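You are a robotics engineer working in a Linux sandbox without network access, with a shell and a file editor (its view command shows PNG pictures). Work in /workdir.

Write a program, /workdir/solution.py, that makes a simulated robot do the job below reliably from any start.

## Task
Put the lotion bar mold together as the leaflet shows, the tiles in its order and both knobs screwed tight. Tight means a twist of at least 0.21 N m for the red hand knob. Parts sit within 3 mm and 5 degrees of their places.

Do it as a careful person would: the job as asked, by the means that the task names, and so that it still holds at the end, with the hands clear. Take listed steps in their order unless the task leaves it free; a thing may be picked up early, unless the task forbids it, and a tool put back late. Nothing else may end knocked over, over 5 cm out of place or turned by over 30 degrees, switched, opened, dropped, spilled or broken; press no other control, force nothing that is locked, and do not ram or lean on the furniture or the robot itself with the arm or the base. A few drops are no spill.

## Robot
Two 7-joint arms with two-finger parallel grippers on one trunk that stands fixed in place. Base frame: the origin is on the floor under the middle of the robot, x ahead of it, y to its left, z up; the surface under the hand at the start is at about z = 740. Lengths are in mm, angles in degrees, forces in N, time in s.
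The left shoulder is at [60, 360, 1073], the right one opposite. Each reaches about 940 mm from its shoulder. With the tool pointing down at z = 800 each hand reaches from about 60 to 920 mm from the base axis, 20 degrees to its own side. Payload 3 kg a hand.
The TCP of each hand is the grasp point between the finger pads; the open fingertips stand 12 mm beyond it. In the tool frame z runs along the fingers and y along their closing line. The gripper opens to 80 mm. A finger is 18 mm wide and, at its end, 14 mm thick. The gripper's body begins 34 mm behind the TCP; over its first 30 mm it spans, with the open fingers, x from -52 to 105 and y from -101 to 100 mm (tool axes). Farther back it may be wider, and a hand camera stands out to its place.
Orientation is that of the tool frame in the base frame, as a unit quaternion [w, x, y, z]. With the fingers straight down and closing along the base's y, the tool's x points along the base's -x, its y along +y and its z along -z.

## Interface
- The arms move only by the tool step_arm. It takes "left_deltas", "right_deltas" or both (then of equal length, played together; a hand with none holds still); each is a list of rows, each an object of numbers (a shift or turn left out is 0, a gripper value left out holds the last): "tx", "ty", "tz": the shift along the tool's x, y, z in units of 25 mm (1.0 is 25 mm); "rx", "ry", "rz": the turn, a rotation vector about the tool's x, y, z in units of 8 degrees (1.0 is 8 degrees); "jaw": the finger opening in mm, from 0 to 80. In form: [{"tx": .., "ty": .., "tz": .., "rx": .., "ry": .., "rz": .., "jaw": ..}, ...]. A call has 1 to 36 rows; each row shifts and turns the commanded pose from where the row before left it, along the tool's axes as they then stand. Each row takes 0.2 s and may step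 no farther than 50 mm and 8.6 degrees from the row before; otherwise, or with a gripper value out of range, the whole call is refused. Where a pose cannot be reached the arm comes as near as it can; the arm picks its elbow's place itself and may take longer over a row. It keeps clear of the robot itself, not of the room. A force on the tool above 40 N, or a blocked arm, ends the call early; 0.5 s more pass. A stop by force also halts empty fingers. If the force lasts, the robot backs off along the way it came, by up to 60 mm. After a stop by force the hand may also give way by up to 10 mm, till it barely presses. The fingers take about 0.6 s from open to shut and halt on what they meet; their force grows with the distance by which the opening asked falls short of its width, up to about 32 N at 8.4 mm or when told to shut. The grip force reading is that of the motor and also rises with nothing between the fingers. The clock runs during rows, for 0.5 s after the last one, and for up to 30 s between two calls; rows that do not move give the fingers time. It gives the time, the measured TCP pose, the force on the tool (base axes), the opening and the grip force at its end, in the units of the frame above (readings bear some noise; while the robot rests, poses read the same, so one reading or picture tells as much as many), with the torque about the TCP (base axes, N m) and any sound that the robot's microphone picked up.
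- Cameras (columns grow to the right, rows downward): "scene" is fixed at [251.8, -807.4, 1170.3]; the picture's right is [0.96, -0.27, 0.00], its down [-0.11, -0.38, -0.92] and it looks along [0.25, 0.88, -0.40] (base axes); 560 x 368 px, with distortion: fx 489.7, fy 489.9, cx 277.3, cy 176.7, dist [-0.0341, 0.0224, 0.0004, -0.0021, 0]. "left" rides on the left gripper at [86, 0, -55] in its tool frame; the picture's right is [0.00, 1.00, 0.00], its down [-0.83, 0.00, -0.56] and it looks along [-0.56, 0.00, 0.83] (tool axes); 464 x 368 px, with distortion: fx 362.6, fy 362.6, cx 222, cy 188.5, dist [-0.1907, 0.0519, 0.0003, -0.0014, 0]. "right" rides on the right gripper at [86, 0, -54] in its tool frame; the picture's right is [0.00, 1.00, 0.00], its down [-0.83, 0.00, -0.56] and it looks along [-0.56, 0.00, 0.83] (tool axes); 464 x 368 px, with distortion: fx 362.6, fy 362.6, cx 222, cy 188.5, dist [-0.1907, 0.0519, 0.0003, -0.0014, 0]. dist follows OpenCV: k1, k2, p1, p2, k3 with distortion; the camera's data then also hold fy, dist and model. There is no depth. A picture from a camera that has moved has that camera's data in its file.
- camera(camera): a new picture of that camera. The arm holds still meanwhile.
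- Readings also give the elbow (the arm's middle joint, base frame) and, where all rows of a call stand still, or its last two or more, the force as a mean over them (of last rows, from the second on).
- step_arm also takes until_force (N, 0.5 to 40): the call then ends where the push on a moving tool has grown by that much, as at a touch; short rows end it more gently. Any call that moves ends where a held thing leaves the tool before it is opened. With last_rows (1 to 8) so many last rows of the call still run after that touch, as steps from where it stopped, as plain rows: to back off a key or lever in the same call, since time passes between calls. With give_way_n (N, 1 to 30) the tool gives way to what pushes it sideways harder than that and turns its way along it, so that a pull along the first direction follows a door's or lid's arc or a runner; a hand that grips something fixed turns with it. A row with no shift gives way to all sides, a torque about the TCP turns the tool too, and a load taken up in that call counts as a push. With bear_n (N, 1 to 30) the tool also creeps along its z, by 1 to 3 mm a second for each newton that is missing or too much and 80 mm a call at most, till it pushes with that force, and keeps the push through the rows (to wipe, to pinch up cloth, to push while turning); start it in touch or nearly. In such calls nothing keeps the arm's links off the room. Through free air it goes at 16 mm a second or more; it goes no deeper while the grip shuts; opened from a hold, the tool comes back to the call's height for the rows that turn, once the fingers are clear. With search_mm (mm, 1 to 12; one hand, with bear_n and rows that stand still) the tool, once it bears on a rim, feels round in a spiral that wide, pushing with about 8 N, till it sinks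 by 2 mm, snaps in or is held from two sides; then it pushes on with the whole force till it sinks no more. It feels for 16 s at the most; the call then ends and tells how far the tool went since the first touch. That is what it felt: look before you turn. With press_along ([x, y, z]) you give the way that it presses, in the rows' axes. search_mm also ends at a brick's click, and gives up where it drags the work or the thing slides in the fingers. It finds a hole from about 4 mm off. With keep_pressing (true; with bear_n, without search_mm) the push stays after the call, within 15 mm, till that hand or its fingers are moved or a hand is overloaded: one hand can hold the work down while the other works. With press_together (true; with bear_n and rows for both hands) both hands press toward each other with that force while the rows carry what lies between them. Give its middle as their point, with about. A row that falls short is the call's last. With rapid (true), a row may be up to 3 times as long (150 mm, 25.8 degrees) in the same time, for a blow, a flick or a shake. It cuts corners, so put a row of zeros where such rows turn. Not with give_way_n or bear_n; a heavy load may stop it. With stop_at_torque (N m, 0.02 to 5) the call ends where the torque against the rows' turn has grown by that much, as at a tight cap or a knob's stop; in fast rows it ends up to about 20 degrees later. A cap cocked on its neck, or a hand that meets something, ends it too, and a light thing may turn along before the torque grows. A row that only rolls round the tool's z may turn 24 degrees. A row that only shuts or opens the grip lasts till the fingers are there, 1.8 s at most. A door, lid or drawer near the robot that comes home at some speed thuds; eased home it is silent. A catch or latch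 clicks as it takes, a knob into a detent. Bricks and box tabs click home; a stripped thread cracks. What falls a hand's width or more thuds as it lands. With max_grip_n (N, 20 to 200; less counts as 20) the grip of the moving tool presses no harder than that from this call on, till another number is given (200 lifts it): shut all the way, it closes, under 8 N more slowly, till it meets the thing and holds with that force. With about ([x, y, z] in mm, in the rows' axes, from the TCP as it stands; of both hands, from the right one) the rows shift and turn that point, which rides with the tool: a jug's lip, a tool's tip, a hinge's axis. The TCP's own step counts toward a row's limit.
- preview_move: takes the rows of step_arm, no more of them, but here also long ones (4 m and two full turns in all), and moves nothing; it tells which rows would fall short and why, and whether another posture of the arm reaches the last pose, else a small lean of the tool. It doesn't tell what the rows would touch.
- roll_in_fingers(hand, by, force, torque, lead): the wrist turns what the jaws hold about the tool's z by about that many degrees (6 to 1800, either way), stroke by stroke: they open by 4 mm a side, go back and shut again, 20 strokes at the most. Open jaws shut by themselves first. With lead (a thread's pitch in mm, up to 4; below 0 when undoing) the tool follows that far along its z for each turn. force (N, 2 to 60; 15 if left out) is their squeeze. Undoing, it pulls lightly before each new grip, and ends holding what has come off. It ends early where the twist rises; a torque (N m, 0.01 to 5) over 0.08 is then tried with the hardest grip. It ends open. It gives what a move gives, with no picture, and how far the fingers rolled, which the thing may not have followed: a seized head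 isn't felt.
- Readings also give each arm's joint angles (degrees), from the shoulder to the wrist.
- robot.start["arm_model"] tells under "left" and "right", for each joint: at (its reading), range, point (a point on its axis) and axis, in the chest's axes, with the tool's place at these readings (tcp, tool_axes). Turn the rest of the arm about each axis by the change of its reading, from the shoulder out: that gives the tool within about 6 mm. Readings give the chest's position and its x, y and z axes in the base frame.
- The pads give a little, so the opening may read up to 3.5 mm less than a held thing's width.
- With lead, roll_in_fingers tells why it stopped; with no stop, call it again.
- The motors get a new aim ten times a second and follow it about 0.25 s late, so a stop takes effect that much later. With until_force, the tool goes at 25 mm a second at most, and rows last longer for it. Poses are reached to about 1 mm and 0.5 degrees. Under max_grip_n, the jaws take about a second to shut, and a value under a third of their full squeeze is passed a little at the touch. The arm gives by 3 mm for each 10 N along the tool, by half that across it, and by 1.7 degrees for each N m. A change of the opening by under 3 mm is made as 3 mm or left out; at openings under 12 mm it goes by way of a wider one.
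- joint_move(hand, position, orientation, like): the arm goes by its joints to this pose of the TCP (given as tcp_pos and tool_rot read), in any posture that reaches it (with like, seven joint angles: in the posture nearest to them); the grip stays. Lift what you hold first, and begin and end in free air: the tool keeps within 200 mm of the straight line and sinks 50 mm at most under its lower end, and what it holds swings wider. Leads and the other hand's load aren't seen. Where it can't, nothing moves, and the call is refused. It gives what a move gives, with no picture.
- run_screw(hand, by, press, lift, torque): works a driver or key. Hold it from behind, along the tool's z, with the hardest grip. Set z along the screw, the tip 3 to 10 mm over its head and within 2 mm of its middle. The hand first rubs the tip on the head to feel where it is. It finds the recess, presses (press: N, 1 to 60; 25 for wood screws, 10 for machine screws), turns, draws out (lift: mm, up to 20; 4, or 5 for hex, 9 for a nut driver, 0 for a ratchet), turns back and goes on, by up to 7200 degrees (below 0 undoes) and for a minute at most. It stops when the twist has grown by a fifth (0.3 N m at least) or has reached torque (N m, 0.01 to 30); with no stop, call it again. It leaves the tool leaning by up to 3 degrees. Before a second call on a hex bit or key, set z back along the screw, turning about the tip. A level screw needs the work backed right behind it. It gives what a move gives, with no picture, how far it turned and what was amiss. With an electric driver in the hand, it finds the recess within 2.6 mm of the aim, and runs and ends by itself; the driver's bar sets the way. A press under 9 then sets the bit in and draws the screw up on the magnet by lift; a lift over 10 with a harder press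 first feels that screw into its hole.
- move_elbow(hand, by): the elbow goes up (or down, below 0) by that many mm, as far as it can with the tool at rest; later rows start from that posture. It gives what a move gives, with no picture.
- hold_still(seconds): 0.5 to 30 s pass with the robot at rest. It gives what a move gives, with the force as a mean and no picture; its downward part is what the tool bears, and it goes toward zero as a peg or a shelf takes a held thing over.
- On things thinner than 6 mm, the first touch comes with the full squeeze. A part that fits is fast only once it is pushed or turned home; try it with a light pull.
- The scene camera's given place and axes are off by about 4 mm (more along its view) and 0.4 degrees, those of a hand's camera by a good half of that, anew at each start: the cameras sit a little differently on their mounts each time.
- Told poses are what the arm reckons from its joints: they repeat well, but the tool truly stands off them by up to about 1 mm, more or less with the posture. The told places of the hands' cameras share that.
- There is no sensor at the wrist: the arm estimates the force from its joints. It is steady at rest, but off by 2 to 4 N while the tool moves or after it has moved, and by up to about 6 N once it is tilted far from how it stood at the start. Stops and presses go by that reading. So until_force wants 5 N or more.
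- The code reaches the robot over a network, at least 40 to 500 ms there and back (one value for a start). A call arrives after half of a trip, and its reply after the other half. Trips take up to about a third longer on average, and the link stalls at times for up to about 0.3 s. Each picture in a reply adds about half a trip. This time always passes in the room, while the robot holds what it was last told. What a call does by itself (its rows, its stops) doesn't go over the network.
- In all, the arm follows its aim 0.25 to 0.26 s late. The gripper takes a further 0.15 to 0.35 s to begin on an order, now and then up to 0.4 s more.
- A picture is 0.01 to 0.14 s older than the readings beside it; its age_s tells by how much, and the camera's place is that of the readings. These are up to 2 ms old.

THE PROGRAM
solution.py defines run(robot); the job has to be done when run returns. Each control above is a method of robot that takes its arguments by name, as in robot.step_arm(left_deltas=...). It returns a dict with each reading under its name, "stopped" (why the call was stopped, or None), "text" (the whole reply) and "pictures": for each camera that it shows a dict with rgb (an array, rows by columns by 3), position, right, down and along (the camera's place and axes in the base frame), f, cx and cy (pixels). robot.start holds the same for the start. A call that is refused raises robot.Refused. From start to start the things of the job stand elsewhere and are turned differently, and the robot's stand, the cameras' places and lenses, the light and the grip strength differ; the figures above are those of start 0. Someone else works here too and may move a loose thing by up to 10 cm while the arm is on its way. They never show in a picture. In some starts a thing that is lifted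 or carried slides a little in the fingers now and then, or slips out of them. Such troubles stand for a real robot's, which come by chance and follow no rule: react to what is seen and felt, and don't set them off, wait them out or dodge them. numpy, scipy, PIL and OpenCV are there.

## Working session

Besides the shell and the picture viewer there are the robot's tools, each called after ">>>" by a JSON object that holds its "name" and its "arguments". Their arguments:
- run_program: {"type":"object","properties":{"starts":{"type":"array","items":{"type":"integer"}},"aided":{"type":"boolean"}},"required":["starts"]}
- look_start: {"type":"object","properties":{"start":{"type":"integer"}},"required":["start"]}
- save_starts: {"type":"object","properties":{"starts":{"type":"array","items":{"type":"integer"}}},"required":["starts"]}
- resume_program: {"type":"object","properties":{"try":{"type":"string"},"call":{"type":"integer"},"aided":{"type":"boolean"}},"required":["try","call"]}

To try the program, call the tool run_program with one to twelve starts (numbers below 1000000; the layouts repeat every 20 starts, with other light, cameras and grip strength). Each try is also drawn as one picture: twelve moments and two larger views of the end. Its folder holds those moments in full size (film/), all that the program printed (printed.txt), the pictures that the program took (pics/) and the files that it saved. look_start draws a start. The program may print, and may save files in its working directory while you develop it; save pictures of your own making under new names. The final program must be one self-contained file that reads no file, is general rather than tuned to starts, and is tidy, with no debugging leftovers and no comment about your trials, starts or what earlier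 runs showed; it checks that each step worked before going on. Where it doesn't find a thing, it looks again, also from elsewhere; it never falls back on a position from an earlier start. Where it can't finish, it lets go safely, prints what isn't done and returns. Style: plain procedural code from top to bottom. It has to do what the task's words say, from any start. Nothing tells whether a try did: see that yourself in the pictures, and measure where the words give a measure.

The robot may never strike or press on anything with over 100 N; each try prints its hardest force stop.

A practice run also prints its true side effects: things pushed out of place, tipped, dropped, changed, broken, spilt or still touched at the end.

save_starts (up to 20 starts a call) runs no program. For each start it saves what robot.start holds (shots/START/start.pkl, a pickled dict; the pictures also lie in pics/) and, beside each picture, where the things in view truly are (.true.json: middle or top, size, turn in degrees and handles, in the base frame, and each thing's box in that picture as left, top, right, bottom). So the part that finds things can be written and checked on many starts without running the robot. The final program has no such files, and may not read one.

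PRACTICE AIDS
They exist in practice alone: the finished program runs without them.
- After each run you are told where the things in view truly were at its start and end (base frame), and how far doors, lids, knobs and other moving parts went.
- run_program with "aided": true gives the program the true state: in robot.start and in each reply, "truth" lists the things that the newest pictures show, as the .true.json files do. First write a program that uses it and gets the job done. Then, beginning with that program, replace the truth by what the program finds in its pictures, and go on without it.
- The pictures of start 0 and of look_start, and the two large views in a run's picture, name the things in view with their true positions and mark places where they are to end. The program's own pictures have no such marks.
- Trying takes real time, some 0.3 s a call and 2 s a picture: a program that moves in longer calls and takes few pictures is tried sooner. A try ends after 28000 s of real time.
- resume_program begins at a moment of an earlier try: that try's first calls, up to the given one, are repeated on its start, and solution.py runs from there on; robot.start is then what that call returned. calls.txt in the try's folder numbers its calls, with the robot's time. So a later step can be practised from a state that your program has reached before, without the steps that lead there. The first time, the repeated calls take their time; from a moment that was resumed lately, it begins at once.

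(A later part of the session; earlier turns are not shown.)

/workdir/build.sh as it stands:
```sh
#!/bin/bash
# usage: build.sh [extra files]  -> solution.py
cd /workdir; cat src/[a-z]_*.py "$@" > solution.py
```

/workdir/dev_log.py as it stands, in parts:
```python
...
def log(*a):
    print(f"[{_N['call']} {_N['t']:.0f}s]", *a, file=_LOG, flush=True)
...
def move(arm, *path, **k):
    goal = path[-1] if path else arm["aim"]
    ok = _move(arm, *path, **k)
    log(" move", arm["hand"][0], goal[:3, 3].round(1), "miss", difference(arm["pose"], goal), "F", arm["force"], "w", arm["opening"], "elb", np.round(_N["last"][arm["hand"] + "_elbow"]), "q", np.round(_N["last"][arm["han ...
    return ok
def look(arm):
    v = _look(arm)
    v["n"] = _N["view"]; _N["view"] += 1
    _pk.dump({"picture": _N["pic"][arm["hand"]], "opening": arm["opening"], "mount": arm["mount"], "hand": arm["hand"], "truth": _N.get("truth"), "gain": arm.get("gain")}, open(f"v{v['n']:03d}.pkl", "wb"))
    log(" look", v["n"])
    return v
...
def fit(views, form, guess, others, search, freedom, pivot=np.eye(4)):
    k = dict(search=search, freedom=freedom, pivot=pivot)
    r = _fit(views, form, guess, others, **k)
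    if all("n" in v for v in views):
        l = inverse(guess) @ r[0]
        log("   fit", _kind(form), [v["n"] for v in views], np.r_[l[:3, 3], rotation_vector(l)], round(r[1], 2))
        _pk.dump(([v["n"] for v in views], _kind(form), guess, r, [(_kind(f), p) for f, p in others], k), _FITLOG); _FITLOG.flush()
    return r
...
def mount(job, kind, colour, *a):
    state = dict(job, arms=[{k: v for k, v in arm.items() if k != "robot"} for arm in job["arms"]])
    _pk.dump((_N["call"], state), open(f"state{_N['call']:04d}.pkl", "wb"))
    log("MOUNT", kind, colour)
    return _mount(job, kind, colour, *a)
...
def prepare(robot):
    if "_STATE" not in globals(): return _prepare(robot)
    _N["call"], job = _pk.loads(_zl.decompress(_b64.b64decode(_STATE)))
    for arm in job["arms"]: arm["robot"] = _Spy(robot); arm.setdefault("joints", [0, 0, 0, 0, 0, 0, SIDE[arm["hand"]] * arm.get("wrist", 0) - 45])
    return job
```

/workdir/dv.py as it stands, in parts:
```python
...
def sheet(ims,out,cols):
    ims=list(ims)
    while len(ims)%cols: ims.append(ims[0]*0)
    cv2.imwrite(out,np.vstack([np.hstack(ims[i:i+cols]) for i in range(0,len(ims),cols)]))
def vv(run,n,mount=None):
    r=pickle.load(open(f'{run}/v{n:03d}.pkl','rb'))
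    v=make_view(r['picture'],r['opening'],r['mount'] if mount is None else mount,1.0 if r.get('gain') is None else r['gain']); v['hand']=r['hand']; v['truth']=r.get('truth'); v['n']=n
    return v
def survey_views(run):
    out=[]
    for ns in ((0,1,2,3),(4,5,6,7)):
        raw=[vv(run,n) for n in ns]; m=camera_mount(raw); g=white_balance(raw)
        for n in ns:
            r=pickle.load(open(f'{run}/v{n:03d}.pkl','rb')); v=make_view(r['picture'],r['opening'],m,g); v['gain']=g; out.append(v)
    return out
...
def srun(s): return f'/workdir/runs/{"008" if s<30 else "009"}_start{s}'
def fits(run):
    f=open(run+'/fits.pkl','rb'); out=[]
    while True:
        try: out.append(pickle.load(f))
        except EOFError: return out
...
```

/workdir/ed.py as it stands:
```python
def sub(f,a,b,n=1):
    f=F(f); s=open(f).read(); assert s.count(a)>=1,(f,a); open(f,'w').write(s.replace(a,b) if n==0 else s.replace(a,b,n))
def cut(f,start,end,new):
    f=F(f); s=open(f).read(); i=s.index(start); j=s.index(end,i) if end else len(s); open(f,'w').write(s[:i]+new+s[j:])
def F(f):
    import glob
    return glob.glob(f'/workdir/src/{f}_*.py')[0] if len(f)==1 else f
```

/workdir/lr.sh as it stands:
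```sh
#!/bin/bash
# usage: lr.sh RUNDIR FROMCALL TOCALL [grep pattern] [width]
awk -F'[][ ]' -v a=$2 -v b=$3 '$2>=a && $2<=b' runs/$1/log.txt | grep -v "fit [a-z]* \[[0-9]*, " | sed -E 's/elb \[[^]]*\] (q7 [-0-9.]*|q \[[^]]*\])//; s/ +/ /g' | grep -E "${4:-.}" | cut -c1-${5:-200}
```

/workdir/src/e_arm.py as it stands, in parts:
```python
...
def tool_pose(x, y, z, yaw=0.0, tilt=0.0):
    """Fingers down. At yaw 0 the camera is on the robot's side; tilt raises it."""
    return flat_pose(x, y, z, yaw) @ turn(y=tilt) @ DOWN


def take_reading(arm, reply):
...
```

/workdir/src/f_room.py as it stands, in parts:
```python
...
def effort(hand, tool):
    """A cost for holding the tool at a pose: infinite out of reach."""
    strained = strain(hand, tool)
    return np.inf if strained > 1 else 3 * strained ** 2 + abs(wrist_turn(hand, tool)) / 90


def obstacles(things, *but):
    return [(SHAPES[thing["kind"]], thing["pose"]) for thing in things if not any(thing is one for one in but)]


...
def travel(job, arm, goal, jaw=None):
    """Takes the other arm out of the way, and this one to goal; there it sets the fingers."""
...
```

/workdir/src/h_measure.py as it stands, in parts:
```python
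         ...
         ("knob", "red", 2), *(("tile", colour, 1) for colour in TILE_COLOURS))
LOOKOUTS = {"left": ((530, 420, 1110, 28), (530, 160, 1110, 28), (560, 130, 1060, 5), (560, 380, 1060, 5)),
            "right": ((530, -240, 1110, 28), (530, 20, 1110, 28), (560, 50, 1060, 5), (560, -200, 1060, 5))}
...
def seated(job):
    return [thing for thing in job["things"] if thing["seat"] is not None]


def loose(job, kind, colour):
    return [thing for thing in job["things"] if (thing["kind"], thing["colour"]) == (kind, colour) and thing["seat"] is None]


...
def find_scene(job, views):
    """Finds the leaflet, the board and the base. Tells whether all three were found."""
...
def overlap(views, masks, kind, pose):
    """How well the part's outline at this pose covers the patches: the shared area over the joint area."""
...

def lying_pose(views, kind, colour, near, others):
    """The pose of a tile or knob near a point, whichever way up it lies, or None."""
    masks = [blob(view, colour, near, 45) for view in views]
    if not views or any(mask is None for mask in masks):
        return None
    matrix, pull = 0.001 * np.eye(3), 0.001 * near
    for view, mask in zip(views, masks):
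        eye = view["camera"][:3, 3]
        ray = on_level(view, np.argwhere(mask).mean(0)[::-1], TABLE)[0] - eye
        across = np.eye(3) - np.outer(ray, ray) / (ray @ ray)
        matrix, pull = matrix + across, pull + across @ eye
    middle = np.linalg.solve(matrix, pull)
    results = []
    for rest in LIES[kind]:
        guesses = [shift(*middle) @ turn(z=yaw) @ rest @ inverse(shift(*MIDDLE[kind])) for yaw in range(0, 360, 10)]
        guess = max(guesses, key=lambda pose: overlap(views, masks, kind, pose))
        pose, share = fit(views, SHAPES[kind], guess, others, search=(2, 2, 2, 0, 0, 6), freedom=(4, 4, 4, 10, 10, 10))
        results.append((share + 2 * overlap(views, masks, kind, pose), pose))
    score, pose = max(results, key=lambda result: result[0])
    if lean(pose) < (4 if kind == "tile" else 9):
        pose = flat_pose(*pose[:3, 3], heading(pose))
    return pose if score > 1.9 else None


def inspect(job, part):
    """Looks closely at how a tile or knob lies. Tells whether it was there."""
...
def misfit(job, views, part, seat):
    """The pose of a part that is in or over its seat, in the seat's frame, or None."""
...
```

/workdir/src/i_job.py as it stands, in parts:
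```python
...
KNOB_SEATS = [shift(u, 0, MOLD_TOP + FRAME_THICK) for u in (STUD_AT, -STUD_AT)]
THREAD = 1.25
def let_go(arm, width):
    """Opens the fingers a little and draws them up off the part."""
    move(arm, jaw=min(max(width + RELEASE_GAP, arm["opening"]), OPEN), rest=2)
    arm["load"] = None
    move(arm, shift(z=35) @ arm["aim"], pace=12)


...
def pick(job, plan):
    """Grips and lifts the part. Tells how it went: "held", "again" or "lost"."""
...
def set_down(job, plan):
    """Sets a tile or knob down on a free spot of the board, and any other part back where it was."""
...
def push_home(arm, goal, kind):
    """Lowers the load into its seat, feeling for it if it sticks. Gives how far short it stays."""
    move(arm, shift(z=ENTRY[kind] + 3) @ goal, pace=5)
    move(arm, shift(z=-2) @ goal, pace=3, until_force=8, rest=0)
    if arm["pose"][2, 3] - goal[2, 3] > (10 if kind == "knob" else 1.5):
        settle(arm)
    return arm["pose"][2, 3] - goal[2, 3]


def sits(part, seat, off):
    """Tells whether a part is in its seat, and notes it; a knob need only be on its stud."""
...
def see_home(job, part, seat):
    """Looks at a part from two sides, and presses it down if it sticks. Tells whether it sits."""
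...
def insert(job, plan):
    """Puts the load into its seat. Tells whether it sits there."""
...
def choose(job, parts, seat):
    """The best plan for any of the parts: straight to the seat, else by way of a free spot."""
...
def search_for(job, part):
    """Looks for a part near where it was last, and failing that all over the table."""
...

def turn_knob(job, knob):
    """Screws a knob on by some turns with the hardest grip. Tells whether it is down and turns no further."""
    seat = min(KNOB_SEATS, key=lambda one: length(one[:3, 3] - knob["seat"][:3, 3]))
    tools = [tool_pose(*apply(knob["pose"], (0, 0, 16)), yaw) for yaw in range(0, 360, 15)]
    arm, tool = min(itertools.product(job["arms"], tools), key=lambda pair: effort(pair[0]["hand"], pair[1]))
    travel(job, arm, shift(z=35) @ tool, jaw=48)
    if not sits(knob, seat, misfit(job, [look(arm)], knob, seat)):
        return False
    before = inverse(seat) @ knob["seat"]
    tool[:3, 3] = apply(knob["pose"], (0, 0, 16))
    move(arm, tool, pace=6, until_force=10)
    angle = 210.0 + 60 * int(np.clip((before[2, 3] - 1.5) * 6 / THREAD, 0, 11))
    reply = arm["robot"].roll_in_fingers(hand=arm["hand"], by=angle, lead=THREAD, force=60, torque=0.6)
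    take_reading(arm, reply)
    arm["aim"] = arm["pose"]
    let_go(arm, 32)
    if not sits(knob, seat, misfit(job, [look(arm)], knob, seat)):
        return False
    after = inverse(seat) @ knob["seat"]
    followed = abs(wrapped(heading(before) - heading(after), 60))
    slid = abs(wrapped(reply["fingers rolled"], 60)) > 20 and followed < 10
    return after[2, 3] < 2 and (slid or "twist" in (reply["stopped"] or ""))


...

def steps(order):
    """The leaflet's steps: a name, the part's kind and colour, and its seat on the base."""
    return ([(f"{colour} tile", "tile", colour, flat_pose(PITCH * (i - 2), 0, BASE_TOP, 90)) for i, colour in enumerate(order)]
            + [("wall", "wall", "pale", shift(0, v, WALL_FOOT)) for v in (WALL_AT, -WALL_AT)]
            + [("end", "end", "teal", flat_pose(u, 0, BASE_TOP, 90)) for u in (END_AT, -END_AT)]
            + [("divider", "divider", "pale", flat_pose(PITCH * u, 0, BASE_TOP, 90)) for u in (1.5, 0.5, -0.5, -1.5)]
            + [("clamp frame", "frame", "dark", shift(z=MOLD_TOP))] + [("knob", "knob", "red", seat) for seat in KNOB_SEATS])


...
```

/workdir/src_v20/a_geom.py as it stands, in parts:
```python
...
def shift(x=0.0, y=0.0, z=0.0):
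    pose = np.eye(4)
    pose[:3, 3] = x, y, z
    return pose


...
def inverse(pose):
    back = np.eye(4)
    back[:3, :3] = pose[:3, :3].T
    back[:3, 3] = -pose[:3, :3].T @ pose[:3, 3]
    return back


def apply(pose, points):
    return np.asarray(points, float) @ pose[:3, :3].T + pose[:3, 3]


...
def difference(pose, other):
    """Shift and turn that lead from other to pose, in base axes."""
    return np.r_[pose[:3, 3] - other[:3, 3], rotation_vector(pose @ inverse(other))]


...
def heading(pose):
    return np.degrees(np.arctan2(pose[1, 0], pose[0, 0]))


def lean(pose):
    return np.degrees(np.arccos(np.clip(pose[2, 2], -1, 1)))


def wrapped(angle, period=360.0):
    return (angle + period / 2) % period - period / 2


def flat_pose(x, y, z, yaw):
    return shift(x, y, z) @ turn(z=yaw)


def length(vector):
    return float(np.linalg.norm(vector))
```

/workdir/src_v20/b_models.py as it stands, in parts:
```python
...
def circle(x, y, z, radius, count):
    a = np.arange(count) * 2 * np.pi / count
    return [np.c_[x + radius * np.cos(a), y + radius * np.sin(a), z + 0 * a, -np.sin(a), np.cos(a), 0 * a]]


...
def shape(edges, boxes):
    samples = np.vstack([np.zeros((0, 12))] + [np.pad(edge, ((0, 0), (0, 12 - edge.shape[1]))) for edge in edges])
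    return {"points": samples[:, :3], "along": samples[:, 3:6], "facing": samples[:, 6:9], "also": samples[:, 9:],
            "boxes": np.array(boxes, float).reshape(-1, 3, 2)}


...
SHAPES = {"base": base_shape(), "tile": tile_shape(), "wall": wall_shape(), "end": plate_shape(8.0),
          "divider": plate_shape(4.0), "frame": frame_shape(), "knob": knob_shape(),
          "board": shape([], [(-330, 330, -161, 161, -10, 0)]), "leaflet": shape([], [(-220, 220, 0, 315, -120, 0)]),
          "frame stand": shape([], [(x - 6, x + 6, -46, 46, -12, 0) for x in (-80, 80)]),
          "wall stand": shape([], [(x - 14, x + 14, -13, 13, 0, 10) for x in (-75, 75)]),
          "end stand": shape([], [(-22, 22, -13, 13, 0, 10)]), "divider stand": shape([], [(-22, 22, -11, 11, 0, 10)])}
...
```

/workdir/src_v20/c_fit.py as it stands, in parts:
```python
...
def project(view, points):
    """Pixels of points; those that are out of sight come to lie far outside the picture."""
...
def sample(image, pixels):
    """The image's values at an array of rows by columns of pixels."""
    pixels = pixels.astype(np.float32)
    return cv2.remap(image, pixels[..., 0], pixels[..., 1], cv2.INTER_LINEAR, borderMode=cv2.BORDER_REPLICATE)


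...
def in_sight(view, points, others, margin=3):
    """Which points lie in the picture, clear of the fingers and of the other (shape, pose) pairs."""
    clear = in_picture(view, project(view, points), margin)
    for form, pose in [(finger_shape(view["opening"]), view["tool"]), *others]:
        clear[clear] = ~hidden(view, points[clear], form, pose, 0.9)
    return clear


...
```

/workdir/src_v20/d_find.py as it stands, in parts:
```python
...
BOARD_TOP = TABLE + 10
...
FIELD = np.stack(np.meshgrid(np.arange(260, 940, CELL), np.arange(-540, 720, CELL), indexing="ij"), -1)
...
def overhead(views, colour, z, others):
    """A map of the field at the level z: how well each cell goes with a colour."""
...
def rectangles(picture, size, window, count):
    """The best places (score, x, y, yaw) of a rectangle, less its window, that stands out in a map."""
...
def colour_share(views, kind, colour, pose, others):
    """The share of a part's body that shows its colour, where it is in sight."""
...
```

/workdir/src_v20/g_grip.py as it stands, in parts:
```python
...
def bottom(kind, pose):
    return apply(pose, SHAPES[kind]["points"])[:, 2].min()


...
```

View /workdir/tmp/a.png

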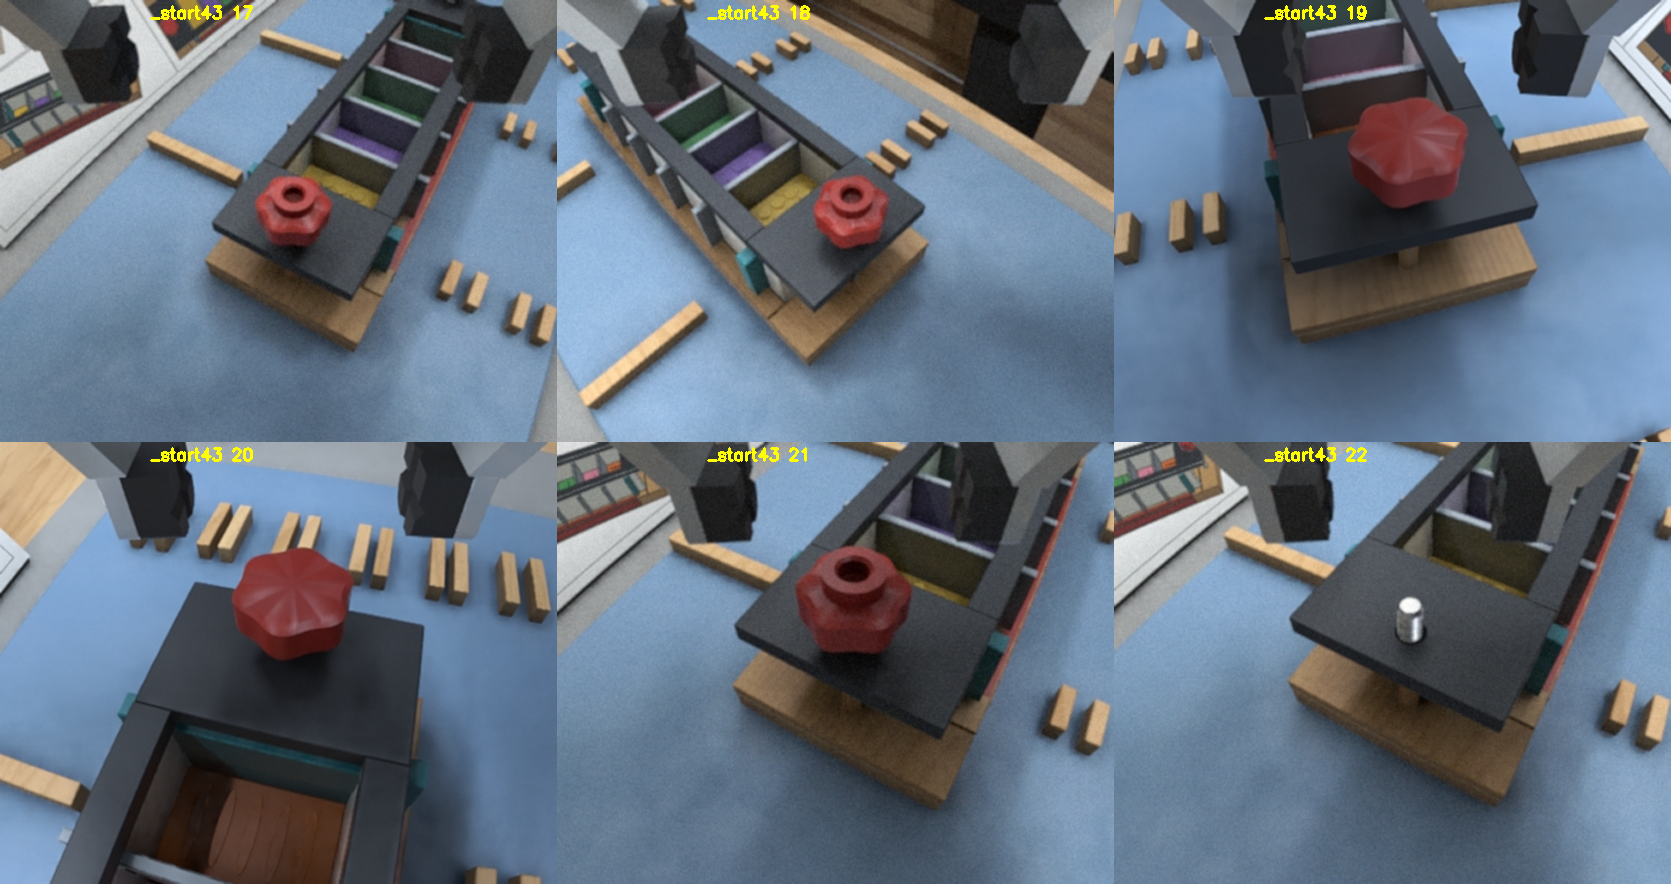

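```bash
cd /workdir; ./lr.sh 021_start43 274 287 "look|INSPECT" 200; grep "fit knob \[[0-9]*, " runs/021_start43/log.txt | head -16 | cut -c1-150; python - <<'E'
from dv import *
ims=[]
for ns,k,g,(p,s),o,kw in fits('runs/021_start43'):
    if k=='knob' and len(ns)==2 and ns[0] in (5,7): print(ns,p[:3,3].round(1),round(lean(p)),round(s,2),round(bottom('knob',p),1))
for n in (5,6,7,8):
    v=vv('runs/021_start43',n); im=v['rgb'].astype(np.uint8)[88:288,122:322,::-1]
    ims.append(cv2.rotate(cv2.resize(im,None,fx=2,fy=2,interpolation=cv2.INTER_CUBIC),cv2.ROTATE_180))
sheet(ims,'tmp/a.png',4)
E
```

```text
[274 489s] look 4
[280 502s] look 5
[282 505s] look 6
[282 505s] INSPECT red knob <[527.3 192.6 749.9] h11.9 l0.0> -> True (1.6s)
[284 510s] look 7
[286 514s] look 8
[286 514s] INSPECT red knob <[822.2 309.9 733.3] h44.5 l0.0> -> True (1.7s)
[282 505s]    fit knob [5, 6] [-0.21 -0.24 -2.43 -1.26 -0.18  1.92] 0.93
[282 505s]    fit knob [5, 6] [-0.31  0.06 -2.43 -0.78  1.    1.92] 0.93
[282 505s]    fit knob [5, 6] [ 0.6   0.1  -1.42 -1.47  1.64  1.21] 0.38
[282 505s]    fit knob [5, 6] [-0.33 -0.93 -1.27 -1.89  2.45  3.61] 0.51
[282 505s]    fit knob [5, 6] [-0.04  1.59  1.22 -0.94 -0.07  0.68] 0.25
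[282 505s]    fit knob [5, 6] [-0.9   0.03 -2.01  0.23  0.12 -0.23] 0.3
[282 505s]    fit knob [5, 6] [-0.28 -0.23 -0.24 -1.31  0.04 -1.91] 0.72
[282 505s]    fit knob [5, 6] [-0.28 -0.23 -0.24 -1.31  0.04 -1.91] 0.72
[286 514s]    fit knob [7, 8] [ 0.24 -0.33 -1.75 -0.48  0.07 -5.54] 0.92
[286 514s]    fit knob [7, 8] [ 0.24 -0.33 -1.75 -0.48  0.07 -5.54] 0.92
[286 514s]    fit knob [7, 8] [ 0.08 -0.51 -1.65 -0.29 -0.11  0.24] 0.42
[286 514s]    fit knob [7, 8] [-0.4  -0.11 -1.34 -1.79  1.88  3.06] 0.45
[286 514s]    fit knob [7, 8] [-0.03  0.28 -2.07  1.51 -0.01 -0.58] 0.46
[286 514s]    fit knob [7, 8] [-0.36 -0.88  0.91  2.33 -1.83 -0.37] 0.38
[286 514s]    fit knob [7, 8] [ 0.51  0.19 -0.81 -0.7  -0.45 -2.09] 0.9
[286 514s]    fit knob [7, 8] [ 0.43 -0.34 -0.8  -0.75  0.42 -2.14] 0.9
[5, 6] [527.3 192.6 749.9] 1 0.93 749.7
[5, 6] [527.3 192.6 749.9] 1 0.93 749.7
[5, 6] [518.6 188.5 755.7] 51 0.38 748.9
[5, 6] [522.8 185.1 755. ] 49 0.51 747.5
[5, 6] [527.4 202.7 764.9] 89 0.25 750.0
[5, 6] [526.7 205.9 762.9] 90 0.3 746.5
[5, 6] [527.1 193.1 774.6] 179 0.72 756.8
[5, 6] [527.1 193.1 774.6] 179 0.72 756.8
[7, 8] [822.2 309.9 733.3] 0 0.92 733.2
[7, 8] [822.2 309.9 733.3] 0 0.92 733.2
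[7, 8] [831.4 311.5 737.9] 52 0.42 730.7
[7, 8] [830.2 305.4 738.2] 49 0.45 730.6
[7, 8] [809.  312.1 746.3] 92 0.46 730.9
[7, 8] [812.4 313.5 745.1] 93 0.38 727.9
[7, 8] [822.4 310.1 757.9] 179 0.9 740.2
[7, 8] [822.4 310.1 757.8] 179 0.9 740.2
```

View /workdir/tmp/a.png

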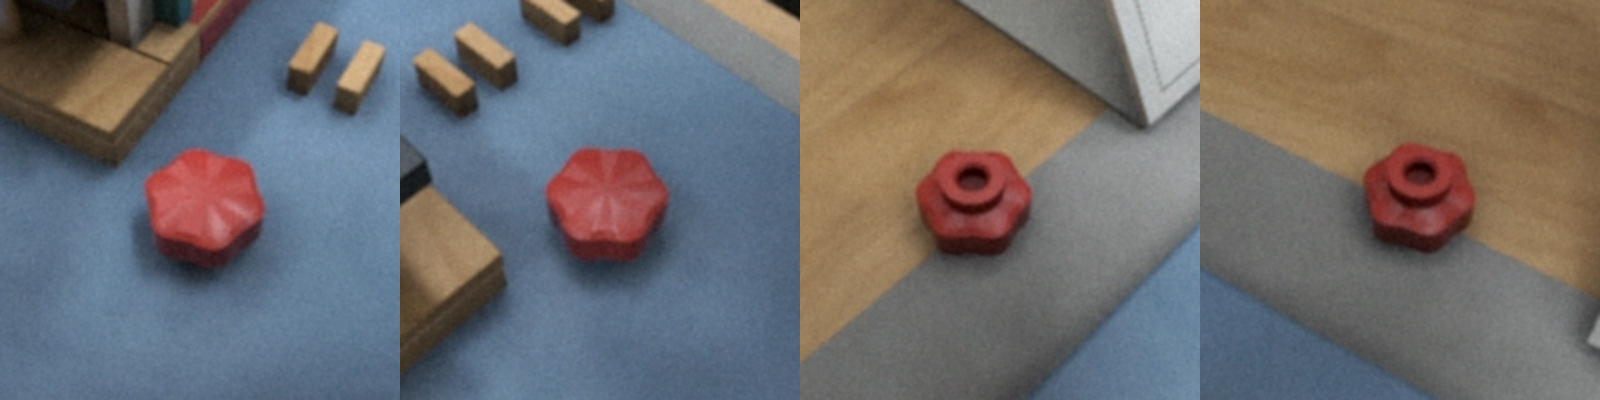

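```bash
cd /workdir && cat > tmp/e2.py <<'E'
import sys; sys.path.insert(0,'/workdir')
from ed import *
sub('h','''def lying_pose(''','''def hole_shows(views, pose):
    """Above 0 where a knob's dark hole shows as it should at this pose, below 0 where it is missing."""
    votes = []
    for view in views:
        sight = apply(inverse(pose), view["camera"][:3, 3])
        hole, ring = (sample(view["smooth"][..., 0], project(view, apply(pose, circle(0, 0, 0, radius, 16)[0][:, :3]))[None]).mean()
                      for radius in (2.2, 6.7))
        votes.append(np.clip(5 * (0.85 - hole / ring), -1, 1) * (sight[2] < -0.4 * length(sight)))
    return np.mean(votes)


def lying_pose(''')
sub('h','''        results.append((share + 2 * overlap(views, masks, kind, pose), pose))''','''        hole = hole_shows(views, pose) if kind == "knob" else 0
        results.append((share + 2 * overlap(views, masks, kind, pose) + 0.3 * hole, pose))''')
E
python tmp/e2.py; cat > t_knobs.py <<'E'
from dv import *
import sys
for s in map(int,sys.argv[1:]):
    views=survey_views(srun(s)); job={"things":[],"rounds":1}
    find_scene(job,views)
    others=obstacles([t for t in job["things"] if t["kind"] in("leaflet","base")])
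    pic=overhead(views,"red",BOARD_TOP+10,others); out=[]
    for score,x,y,yaw in rectangles(pic,(26,26),(0,0),5):
        pose,share=fit(views,SHAPES["knob"],flat_pose(x,y,BOARD_TOP,yaw)@shift(z=-5),others,search=(6,6,12,0,0,0),freedom=(5,5,5,1,1,3))
        out.append(f"({x:.0f},{y:.0f} z{pose[2,3]:.0f} s{score:.2f} f{share:.2f} c{colour_share(views,'knob','red',pose,others):.2f})")
    print(s,job["base"]["pose"][:2,3].round(),*out)
E
cat par.sh; (python t_knobs.py 20 21 22 23 24 25 26 27 28 29 > tmp/o1 & python t_knobs.py 30 31 32 33 34 35 36 37 38 39 > tmp/o2; wait); cat tmp/o1 tmp/o2
python - <<'E'
from dv import *
for ns,near in (((5,6),(527,193,760)),((7,8),(822,310,750))):
    vs=[vv('runs/021_start43',n) for n in ns]
    p=lying_pose(vs,'knob','red',np.array(near,float),()); print(p[:3,3].round(1),lean(p),hole_shows(vs,p))
E
```

```text
#!/bin/bash
# usage: par.sh script.py a b c ... : runs script once per argument in parallel, output in order
s=$1; shift; for a in "$@"; do echo $a; done | OMP_NUM_THREADS=1 OPENBLAS_NUM_THREADS=1 xargs -P $(nproc) -I{} sh -c "python $s {} > tmp/par_\$(echo {} | tr / _).txt 2>&1"; for a in "$@"; do cat tmp/par_$(echo $a | tr / _).txt; done
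20 [511. -61.] (436,150 z746 s0.78 f0.54 c0.99) (384,174 z747 s0.76 f0.55 c1.00)
21 [661. 140.] (588,350 z750 s0.72 f0.57 c1.00) (482,337 z745 s0.69 f0.35 c0.85)
22 [561.  91.] (504,276 z750 s0.73 f0.51 c1.00) (413,259 z748 s0.68 f0.57 c1.00)
23 [609.  39.] (526,194 z751 s0.70 f0.57 c1.00) (810,307 z738 s0.61 f0.71 c1.00)
24 [516.  33.] (374,224 z749 s0.72 f0.53 c0.99) (434,242 z748 s0.70 f0.43 c1.00)
25 [510.  60.] (413,209 z749 s0.73 f0.72 c1.00) (371,266 z749 s0.69 f0.78 c1.00)
26 [601. -42.] (446,257 z744 s0.72 f0.50 c0.99) (529,155 z750 s0.71 f0.61 c0.92)
27 [660. 141.] (527,350 z749 s0.74 f0.93 c1.00) (587,350 z748 s0.74 f0.85 c1.00)
28 [509.  90.] (368,321 z748 s0.76 f0.46 c0.99) (404,265 z748 s0.71 f0.58 c1.00)
29 [515.  13.] (431,221 z749 s0.73 f0.75 c1.00) (365,270 z747 s0.65 f0.51 c1.00)
30 [565. -18.] (374,269 z743 s0.73 f0.48 c0.98) (480,189 z749 s0.72 f0.48 c1.00)
31 [515. -49.] (438,160 z747 s0.77 f0.50 c1.00) (375,115 z746 s0.68 f0.60 c1.00)
32 [506.  25.] (425,234 z747 s0.76 f0.51 c0.99) (367,234 z747 s0.68 f0.68 c1.00)
33 [502. -13.] (428,197 z749 s0.71 f0.56 c1.00) (359,189 z749 s0.19 f0.53 c0.98)
34 [575. 114.] (481,270 z747 s0.73 f0.57 c1.00) (420,329 z746 s0.70 f0.54 c1.00)
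35 [560. -10.] (392,147 z744 s0.75 f0.39 c0.99) (472,183 z748 s0.73 f0.50 c1.00)
36 [560.  40.] (390,240 z743 s0.74 f0.51 c1.00) (497,240 z749 s0.69 f0.47 c1.00)
37 [612. -10.] (528,184 z749 s0.74 f0.52 c1.00) (476,200 z749 s0.74 f0.80 c1.00)
38 [520.  14.] (452,227 z748 s0.73 f0.47 c1.00)
39 [568. -42.] (438,151 z749 s0.74 f0.64 c1.00) (496,169 z750 s0.72 f0.68 c1.00)
[527.3 192.6 749.9] 0.0 0.0
[822.3 310.1 757.8] 179.14274726135682 1.0
```

```bash
cd /workdir && python - <<'E'
from dv import *
ims=[]
for s in (38,33):
    views=survey_views(srun(s))
    top=np.zeros((*FIELD.shape[:2],3),np.float32); w=np.zeros(FIELD.shape[:2],np.float32)
    pts=np.dstack([FIELD,np.full(FIELD.shape[:2],755.0)])
    for v in views:
        seen=in_sight(v,pts.reshape(-1,3),()).reshape(pts.shape[:2])*(300/np.linalg.norm(pts-v['camera'][:3,3],axis=-1))**8
        top+=seen[...,None]*sample(v['rgb'],project(v,pts)); w+=seen
    im=(top/np.maximum(w,1e-9)[...,None]).astype(np.uint8)[::-1,::-1,::-1].copy()
    for x in range(300,940,100): cv2.putText(im,str(x),(2,int((940-x)/2)),0,0.4,(0,255,255),1)
    for y in range(-500,720,100): cv2.putText(im,str(y),(int((720-y)/2),12),0,0.4,(0,255,255),1)
    ims.append(im)
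sheet(ims,'tmp/a.png',2)
E
```

```text
(no output)
```

View /workdir/tmp/a.png

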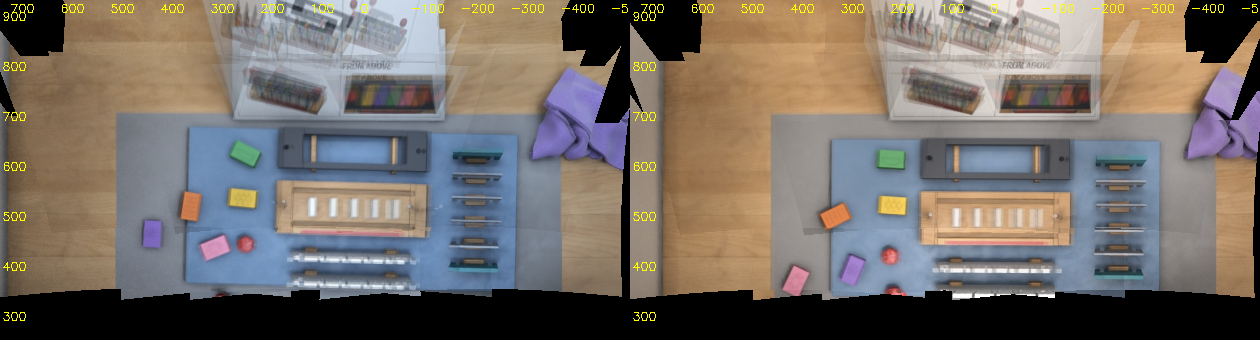

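```bash
cd /workdir && python - <<'E'
from ed import *
cut('h','LOOKOUTS =','LIES =','''LOOKOUTS = {"left": ((430, 290, 1110, 28), (530, 420, 1110, 28), (530, 160, 1110, 28), (560, 130, 1060, 5), (560, 380, 1060, 5)),
            "right": ((430, -110, 1110, 28), (530, -240, 1110, 28), (530, 20, 1110, 28), (560, 50, 1060, 5), (560, -200, 1060, 5))}
''')
E
cat > x_knobs.py <<'E'
def run(robot):
    job = prepare(robot)
    for knob in loose(job, "knob", "red"):
        log("MOUNT upend")
        for _ in range(5):
            if not inspect(job, knob): print("not seen"); break
            print(knob["pose"][:3, 3].round(), round(lean(knob["pose"])), end="; ")
            plan = choose(job, [knob], KNOB_SEATS[0])
            if plan is None: print("no plan"); break
            if plan["seat"] is not None: print("ready", round(plan["cost"])); break
            if pick(job, plan) == "held": set_down(job, plan)
E
./build.sh dev_log.py x_knobs.py
```

```text
(no output)
```

>>> {"name": "run_program", "arguments": {"starts": [21,23,26,30,35,38], "aided": true}}

```text
start 21: the program ran to its end; ended at 73 s after 49 calls; force stops 0; side effects: none; picture: runs/022_start21/film.png
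truly, at the start (base frame, mm): mold base middle [661.0, 140.0, 790.0], turned -90.0 degrees; honeycomb tile middle [651.0, 350.0, 756.0], turned -90.0 degrees; flower tile middle [531.0, 527.0, 746.0], turned 64.0 degrees; leaf tile middle [763.0, 359.0, 756.0], turned -155.0 degrees; star tile middle [640.0, 535.0, 746.0], turned 103.0 degrees; stripe tile middle [732.0, 483.0, 753.0], turned -15.0 degrees; long mold wall middle [523.0, 140.0, 772.0], turned -90.0 degrees; long mold wall middle [569.0, 140.0, 772.0], turned -90.0 degrees; mold end middle [771.0, -105.0, 769.0], turned 0.0 degrees; mold divider middle [728.0, -105.0, 769.0], turned 0.0 degrees; mold divider middle [685.0, -105.0, 769.0], turned 0.0 degrees; mold divider middle [642.0, -105.0, 769.0], turned 0.0 degrees; mold divider middle [599.0, -105.0, 769.0], turned 0.0 degrees; mold end middle [556.0, -105.0, 769.0], turned 0.0 degrees; clamp frame middle [775.0, 140.0, 766.0], turned -90.0 degrees; red hand knob middle [586.0, 350.0, 760.0], turned -90.0 degrees
truly, at the end (base frame, mm): mold base middle [661.0, 140.0, 790.0], turned -90.0 degrees; honeycomb tile middle [651.0, 350.0, 756.0], turned -90.0 degrees; flower tile middle [531.0, 527.0, 746.0], turned 64.0 degrees; leaf tile middle [763.0, 359.0, 756.0], turned -155.0 degrees; star tile middle [640.0, 535.0, 746.0], turned 103.0 degrees; stripe tile middle [732.0, 483.0, 753.0], turned -15.0 degrees; long mold wall middle [523.0, 140.0, 772.0], turned -90.0 degrees; long mold wall middle [569.0, 140.0, 772.0], turned -90.0 degrees; mold end middle [771.0, -105.0, 769.0], turned 0.0 degrees; mold divider middle [728.0, -105.0, 769.0], turned 0.0 degrees; mold divider middle [685.0, -105.0, 769.0], turned 0.0 degrees; mold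 divider middle [642.0, -105.0, 769.0], turned 0.0 degrees; mold divider middle [599.0, -105.0, 769.0], turned 0.0 degrees; mold end middle [556.0, -105.0, 769.0], turned 0.0 degrees; clamp frame middle [775.0, 140.0, 766.0], turned -90.0 degrees; red hand knob middle [586.0, 350.0, 760.0], turned -90.0 degrees
[587. 350. 751.] 0; ready 2
[493. 339. 756.] 89; ready 9

start 23: the program ran to its end; ended at 135 s after 69 calls; force stops 0; side effects: none; picture: runs/022_start23/film.png
truly, at the start (base frame, mm): mold base middle [611.0, 40.0, 790.0], turned -90.0 degrees; honeycomb tile middle [601.0, 250.0, 756.0], turned -90.0 degrees; flower tile middle [766.0, 426.0, 746.0], turned 156.0 degrees; leaf tile middle [748.0, 244.0, 756.0], turned 83.0 degrees; star tile middle [519.0, 346.0, 756.0], turned -169.0 degrees; stripe tile middle [694.0, 314.0, 756.0], turned -32.0 degrees; long mold wall middle [473.0, 40.0, 772.0], turned -90.0 degrees; long mold wall middle [519.0, 40.0, 772.0], turned -90.0 degrees; mold end middle [721.0, -205.0, 769.0], turned 0.0 degrees; mold divider middle [678.0, -205.0, 769.0], turned 0.0 degrees; mold divider middle [635.0, -205.0, 769.0], turned 0.0 degrees; mold divider middle [592.0, -205.0, 769.0], turned 0.0 degrees; mold divider middle [549.0, -205.0, 769.0], turned 0.0 degrees; mold end middle [506.0, -205.0, 769.0], turned 0.0 degrees; clamp frame middle [725.0, 40.0, 766.0], turned -90.0 degrees; red hand knob middle [527.0, 193.0, 760.0], turned 102.0 degrees
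truly, at the end (base frame, mm): mold base middle [611.0, 40.0, 790.0], turned -90.0 degrees; honeycomb tile middle [601.0, 250.0, 756.0], turned -90.0 degrees; flower tile middle [766.0, 426.0, 746.0], turned 156.0 degrees; leaf tile middle [748.0, 244.0, 756.0], turned 83.0 degrees; star tile middle [519.0, 346.0, 756.0], turned -169.0 degrees; stripe tile middle [694.0, 314.0, 756.0], turned -32.0 degrees; long mold wall middle [473.0, 40.0, 772.0], turned -90.0 degrees; long mold wall middle [519.0, 40.0, 772.0], turned -90.0 degrees; mold end middle [721.0, -205.0, 769.0], turned 0.0 degrees; mold divider middle [678.0, -205.0, 769.0], turned 0.0 degrees; mold divider middle [635.0, -205.0, 769.0], turned 0.0 degrees; mold divider middle [592.0, -205.0, 769.0], turned 0.0 degrees; mold divider middle [549.0, -205.0, 769.0], turned 0.0 degrees; mold end middle [506.0, -205.0, 769.0], turned 0.0 degrees; clamp frame middle [725.0, 40.0, 766.0], turned -90.0 degrees; red hand knob middle [527.0, 193.0, 760.0], turned 102.0 degrees
[526. 192. 751.] 0; ready 2
[821. 309. 759.] 179; [599. 301. 766.] 90; ready 11

start 26: the program ran to its end; ended at 82 s after 49 calls; force stops 0; side effects: none; picture: runs/022_start26/film.png
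truly, at the start (base frame, mm): mold base middle [602.0, -41.0, 790.0], turned 88.0 degrees; honeycomb tile middle [629.0, 183.0, 756.0], turned -114.0 degrees; flower tile middle [667.0, 310.0, 756.0], turned -179.0 degrees; leaf tile middle [705.0, 200.0, 756.0], turned -90.0 degrees; star tile middle [522.0, 313.0, 756.0], turned -73.0 degrees; stripe tile middle [611.0, 303.0, 756.0], turned -166.0 degrees; long mold wall middle [476.0, -9.0, 772.0], turned -90.0 degrees; long mold wall middle [522.0, -9.0, 772.0], turned -90.0 degrees; mold end middle [724.0, -255.0, 769.0], turned 0.0 degrees; mold divider middle [681.0, -255.0, 769.0], turned 0.0 degrees; mold divider middle [638.0, -255.0, 769.0], turned 0.0 degrees; mold divider middle [595.0, -254.0, 769.0], turned 0.0 degrees; mold divider middle [552.0, -254.0, 769.0], turned 0.0 degrees; mold end middle [509.0, -254.0, 769.0], turned 0.0 degrees; clamp frame middle [728.0, -10.0, 766.0], turned -90.0 degrees; red hand knob middle [529.0, 155.0, 760.0], turned 92.0 degrees
truly, at the end (base frame, mm): mold base middle [602.0, -41.0, 790.0], turned 88.0 degrees; honeycomb tile middle [629.0, 183.0, 756.0], turned -114.0 degrees; star tile middle [522.0, 313.0, 756.0], turned -73.0 degrees; long mold wall middle [476.0, -9.0, 772.0], turned -90.0 degrees; long mold wall middle [522.0, -9.0, 772.0], turned -90.0 degrees; mold end middle [724.0, -255.0, 769.0], turned 0.0 degrees; mold divider middle [681.0, -255.0, 769.0], turned 0.0 degrees; mold divider middle [638.0, -255.0, 769.0], turned 0.0 degrees; mold divider middle [595.0, -254.0, 769.0], turned 0.0 degrees; mold divider middle [552.0, -254.0, 769.0], turned 0.0 degrees; mold end middle [509.0, -254.0, 769.0], turned 0.0 degrees; clamp frame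 middle [728.0, -10.0, 766.0], turned -90.0 degrees; red hand knob middle [529.0, 155.0, 760.0], turned 92.0 degrees; red hand knob middle [445.0, 257.0, 754.0], turned 57.0 degrees; blue prep board middle [614.0, -9.0, 751.0], turned -90.0 degrees; mold leaflet middle [901.0, -10.0, 873.0], turned -90.0 degrees
[453. 257. 748.] 51; ready 3
[529. 155. 750.] 0; ready 1

start 30: the program ran to its end; ended at 77 s after 51 calls; force stops 0; side effects: none; picture: runs/022_start30/film.png
truly, at the start (base frame, mm): mold base middle [564.0, -16.0, 790.0], turned -88.0 degrees; honeycomb tile middle [569.0, 197.0, 756.0], turned 136.0 degrees; flower tile middle [560.0, 283.0, 756.0], turned 27.0 degrees; leaf tile middle [646.0, 197.0, 756.0], turned -88.0 degrees; star tile middle [629.0, 383.0, 746.0], turned 105.0 degrees; stripe tile middle [488.0, 313.0, 756.0], turned -169.0 degrees; long mold wall middle [426.0, -22.0, 772.0], turned -88.0 degrees; long mold wall middle [472.0, -20.0, 772.0], turned -88.0 degrees; mold end middle [684.0, -256.0, 769.0], turned 2.0 degrees; mold divider middle [641.0, -258.0, 769.0], turned 2.0 degrees; mold divider middle [598.0, -260.0, 769.0], turned 2.0 degrees; mold divider middle [555.0, -262.0, 769.0], turned 2.0 degrees; mold divider middle [512.0, -263.0, 769.0], turned 2.0 degrees; mold end middle [469.0, -265.0, 769.0], turned 2.0 degrees; clamp frame middle [678.0, -11.0, 766.0], turned -88.0 degrees; red hand knob middle [481.0, 191.0, 760.0], turned -88.0 degrees
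truly, at the end (base frame, mm): mold base middle [564.0, -16.0, 790.0], turned -88.0 degrees; honeycomb tile middle [569.0, 197.0, 756.0], turned 136.0 degrees; flower tile middle [560.0, 283.0, 756.0], turned 27.0 degrees; leaf tile middle [646.0, 197.0, 756.0], turned -88.0 degrees; star tile middle [629.0, 383.0, 746.0], turned 105.0 degrees; stripe tile middle [488.0, 313.0, 756.0], turned -169.0 degrees; long mold wall middle [426.0, -22.0, 772.0], turned -88.0 degrees; long mold wall middle [472.0, -20.0, 772.0], turned -88.0 degrees; mold end middle [684.0, -256.0, 769.0], turned 2.0 degrees; mold divider middle [641.0, -258.0, 769.0], turned 2.0 degrees; mold divider middle [598.0, -260.0, 769.0], turned 2.0 degrees; mold divider middle [555.0, -262.0, 769.0], turned 2.0 degrees; mold divider middle [512.0, -263.0, 769.0], turned 2.0 degrees; mold end middle [469.0, -265.0, 769.0], turned 2.0 degrees; clamp frame middle [678.0, -11.0, 766.0], turned -88.0 degrees; red hand knob middle [481.0, 191.0, 760.0], turned -88.0 degrees
[480. 191. 750.] 0; ready 2
[384. 272. 756.] 88; ready 8

start 35: the program ran to its end; ended at 83 s after 51 calls; force stops 0; side effects: none; picture: runs/022_start35/film.png
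truly, at the start (base frame, mm): mold base middle [561.0, -10.0, 790.0], turned -90.0 degrees; honeycomb tile middle [551.0, 200.0, 756.0], turned -90.0 degrees; flower tile middle [625.0, 330.0, 754.0], turned 15.0 degrees; leaf tile middle [627.0, 223.0, 756.0], turned -172.0 degrees; star tile middle [541.0, 380.0, 746.0], turned -66.0 degrees; stripe tile middle [697.0, 268.0, 756.0], turned 159.0 degrees; long mold wall middle [423.0, -10.0, 772.0], turned -90.0 degrees; long mold wall middle [469.0, -10.0, 772.0], turned -90.0 degrees; mold end middle [671.0, -255.0, 769.0], turned 0.0 degrees; mold divider middle [628.0, -255.0, 769.0], turned 0.0 degrees; mold divider middle [585.0, -255.0, 769.0], turned 0.0 degrees; mold divider middle [542.0, -255.0, 769.0], turned 0.0 degrees; mold divider middle [499.0, -255.0, 769.0], turned 0.0 degrees; mold end middle [456.0, -255.0, 769.0], turned 0.0 degrees; clamp frame middle [675.0, -10.0, 766.0], turned -90.0 degrees; red hand knob middle [473.0, 182.0, 760.0], turned 87.0 degrees
truly, at the end (base frame, mm): mold base middle [561.0, -10.0, 790.0], turned -90.0 degrees; honeycomb tile middle [551.0, 200.0, 756.0], turned -90.0 degrees; flower tile middle [625.0, 330.0, 754.0], turned 15.0 degrees; leaf tile middle [627.0, 223.0, 756.0], turned -172.0 degrees; star tile middle [541.0, 380.0, 746.0], turned -66.0 degrees; stripe tile middle [697.0, 268.0, 756.0], turned 159.0 degrees; long mold wall middle [423.0, -10.0, 772.0], turned -90.0 degrees; long mold wall middle [469.0, -10.0, 772.0], turned -90.0 degrees; mold end middle [671.0, -255.0, 769.0], turned 0.0 degrees; mold divider middle [628.0, -255.0, 769.0], turned 0.0 degrees; mold divider middle [585.0, -255.0, 769.0], turned 0.0 degrees; mold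 divider middle [542.0, -255.0, 769.0], turned 0.0 degrees; mold divider middle [499.0, -255.0, 769.0], turned 0.0 degrees; mold end middle [456.0, -255.0, 769.0], turned 0.0 degrees; clamp frame middle [675.0, -10.0, 766.0], turned -90.0 degrees; red hand knob middle [473.0, 182.0, 760.0], turned 87.0 degrees
[472. 183. 750.] 0; ready 1
[399. 148. 748.] 51; ready 4

start 38: the program ran to its end; ended at 78 s after 51 calls; force stops 0; side effects: none; picture: runs/022_start38/film.png
truly, at the start (base frame, mm): mold base middle [521.0, 14.0, 790.0], turned -91.0 degrees; honeycomb tile middle [541.0, 233.0, 756.0], turned 175.0 degrees; flower tile middle [470.0, 415.0, 746.0], turned -93.0 degrees; leaf tile middle [629.0, 228.0, 756.0], turned 154.0 degrees; star tile middle [444.0, 288.0, 756.0], turned -158.0 degrees; stripe tile middle [525.0, 337.0, 756.0], turned 81.0 degrees; long mold wall middle [383.0, 17.0, 772.0], turned -91.0 degrees; long mold wall middle [429.0, 16.0, 772.0], turned -91.0 degrees; mold end middle [626.0, -233.0, 769.0], turned -1.0 degrees; mold divider middle [583.0, -232.0, 769.0], turned -1.0 degrees; mold divider middle [540.0, -231.0, 769.0], turned -1.0 degrees; mold divider middle [497.0, -230.0, 769.0], turned -1.0 degrees; mold divider middle [454.0, -229.0, 769.0], turned -1.0 degrees; mold end middle [411.0, -228.0, 769.0], turned -1.0 degrees; clamp frame middle [635.0, 12.0, 766.0], turned -91.0 degrees; red hand knob middle [451.0, 226.0, 760.0], turned -91.0 degrees
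truly, at the end (base frame, mm): mold base middle [521.0, 14.0, 790.0], turned -91.0 degrees; honeycomb tile middle [541.0, 233.0, 756.0], turned 175.0 degrees; flower tile middle [470.0, 415.0, 746.0], turned -93.0 degrees; leaf tile middle [629.0, 228.0, 756.0], turned 154.0 degrees; star tile middle [444.0, 288.0, 756.0], turned -158.0 degrees; stripe tile middle [525.0, 337.0, 756.0], turned 81.0 degrees; long mold wall middle [383.0, 17.0, 772.0], turned -91.0 degrees; long mold wall middle [429.0, 16.0, 772.0], turned -91.0 degrees; mold end middle [626.0, -233.0, 769.0], turned -1.0 degrees; mold divider middle [583.0, -232.0, 769.0], turned -1.0 degrees; mold divider middle [540.0, -231.0, 769.0], turned -1.0 degrees; mold divider middle [497.0, -230.0, 769.0], turned -1.0 degrees; mold divider middle [454.0, -229.0, 769.0], turned -1.0 degrees; mold end middle [411.0, -228.0, 769.0], turned -1.0 degrees; clamp frame middle [635.0, 12.0, 766.0], turned -91.0 degrees; red hand knob middle [451.0, 226.0, 760.0], turned -91.0 degrees
[452. 226. 750.] 0; ready 2
[352. 277. 756.] 87; ready 8
```

```bash
cd /workdir && cat > tmp/e3.py <<'E'
import sys; sys.path.insert(0,'/workdir')
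from ed import *
sub('i','(10 if kind == "knob" else 1.5)','(10 if kind == "knob" else 2)')
cut('i','def turn_knob(','def steps(','''def knob_on(job, seat):
    knobs = [thing for thing in seated(job) if thing["kind"] == "knob"]
    return next((knob for knob in knobs if length(difference(knob["seat"], seat)[:2]) < 10), None)


def knob_stays(job, arm, knob, seat):
    """Measures a knob on its stud anew; if it has come off, looks for it."""
    if sits(knob, seat, misfit(job, [look(arm)], knob, seat)) or see_home(job, knob, seat):
        return True
    knob["seat"] = None
    search_for(job, knob)
    return False


def turn_knob(job, knob, seat):
    """Screws a knob on by some turns with the hardest grip. Tells whether it is down and turns no further."""
    tools = [tool_pose(*apply(knob["pose"], (0, 0, 16)), yaw) for yaw in range(0, 360, 15)]
    arm, tool = min(itertools.product(job["arms"], tools), key=lambda pair: effort(pair[0]["hand"], pair[1]))
    travel(job, arm, shift(z=35) @ tool, jaw=48)
    if not knob_stays(job, arm, knob, seat):
        return False
    before = inverse(seat) @ knob["seat"]
    tool[:3, 3] = apply(knob["pose"], (0, 0, 16))
    if not (travel(job, arm, shift(z=35) @ tool, jaw=48) and move(arm, tool, pace=6, until_force=10)):
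        move(arm, shift(z=35) @ tool, pace=12)
        return False
    angle = 210.0 + 60 * int(np.clip((before[2, 3] - 1.5) * 6 / THREAD, 0, 11))
    reply = arm["robot"].roll_in_fingers(hand=arm["hand"], by=angle, lead=THREAD, force=60, torque=0.6)
    take_reading(arm, reply)
    arm["aim"] = arm["pose"]
    let_go(arm, 32)
    if not knob_stays(job, arm, knob, seat):
        return False
    after = inverse(seat) @ knob["seat"]
    followed = abs(wrapped(heading(before) - heading(after), 60))
    slid = abs(wrapped(reply["fingers rolled"], 60)) > 20 and followed < 10
    return after[2, 3] < 3 and (slid or "twist" in (reply["stopped"] or ""))


def tighten(job):
    """Screws the knobs down by turns, since one alone would lever the frame up. Tells whether both are tight."""
    for _ in range(12):
        if not all(knob_on(job, seat) or mount(job, "knob", "red", seat) for seat in KNOB_SEATS):
            return False
        if all([turn_knob(job, knob_on(job, seat), seat) for seat in KNOB_SEATS]):
            return True
    return False


''')
E
python tmp/e3.py; ./build.sh dev_log.py; python -c "import solution"; rm -f log.txt fits.pkl
```

```text
(no output)
```

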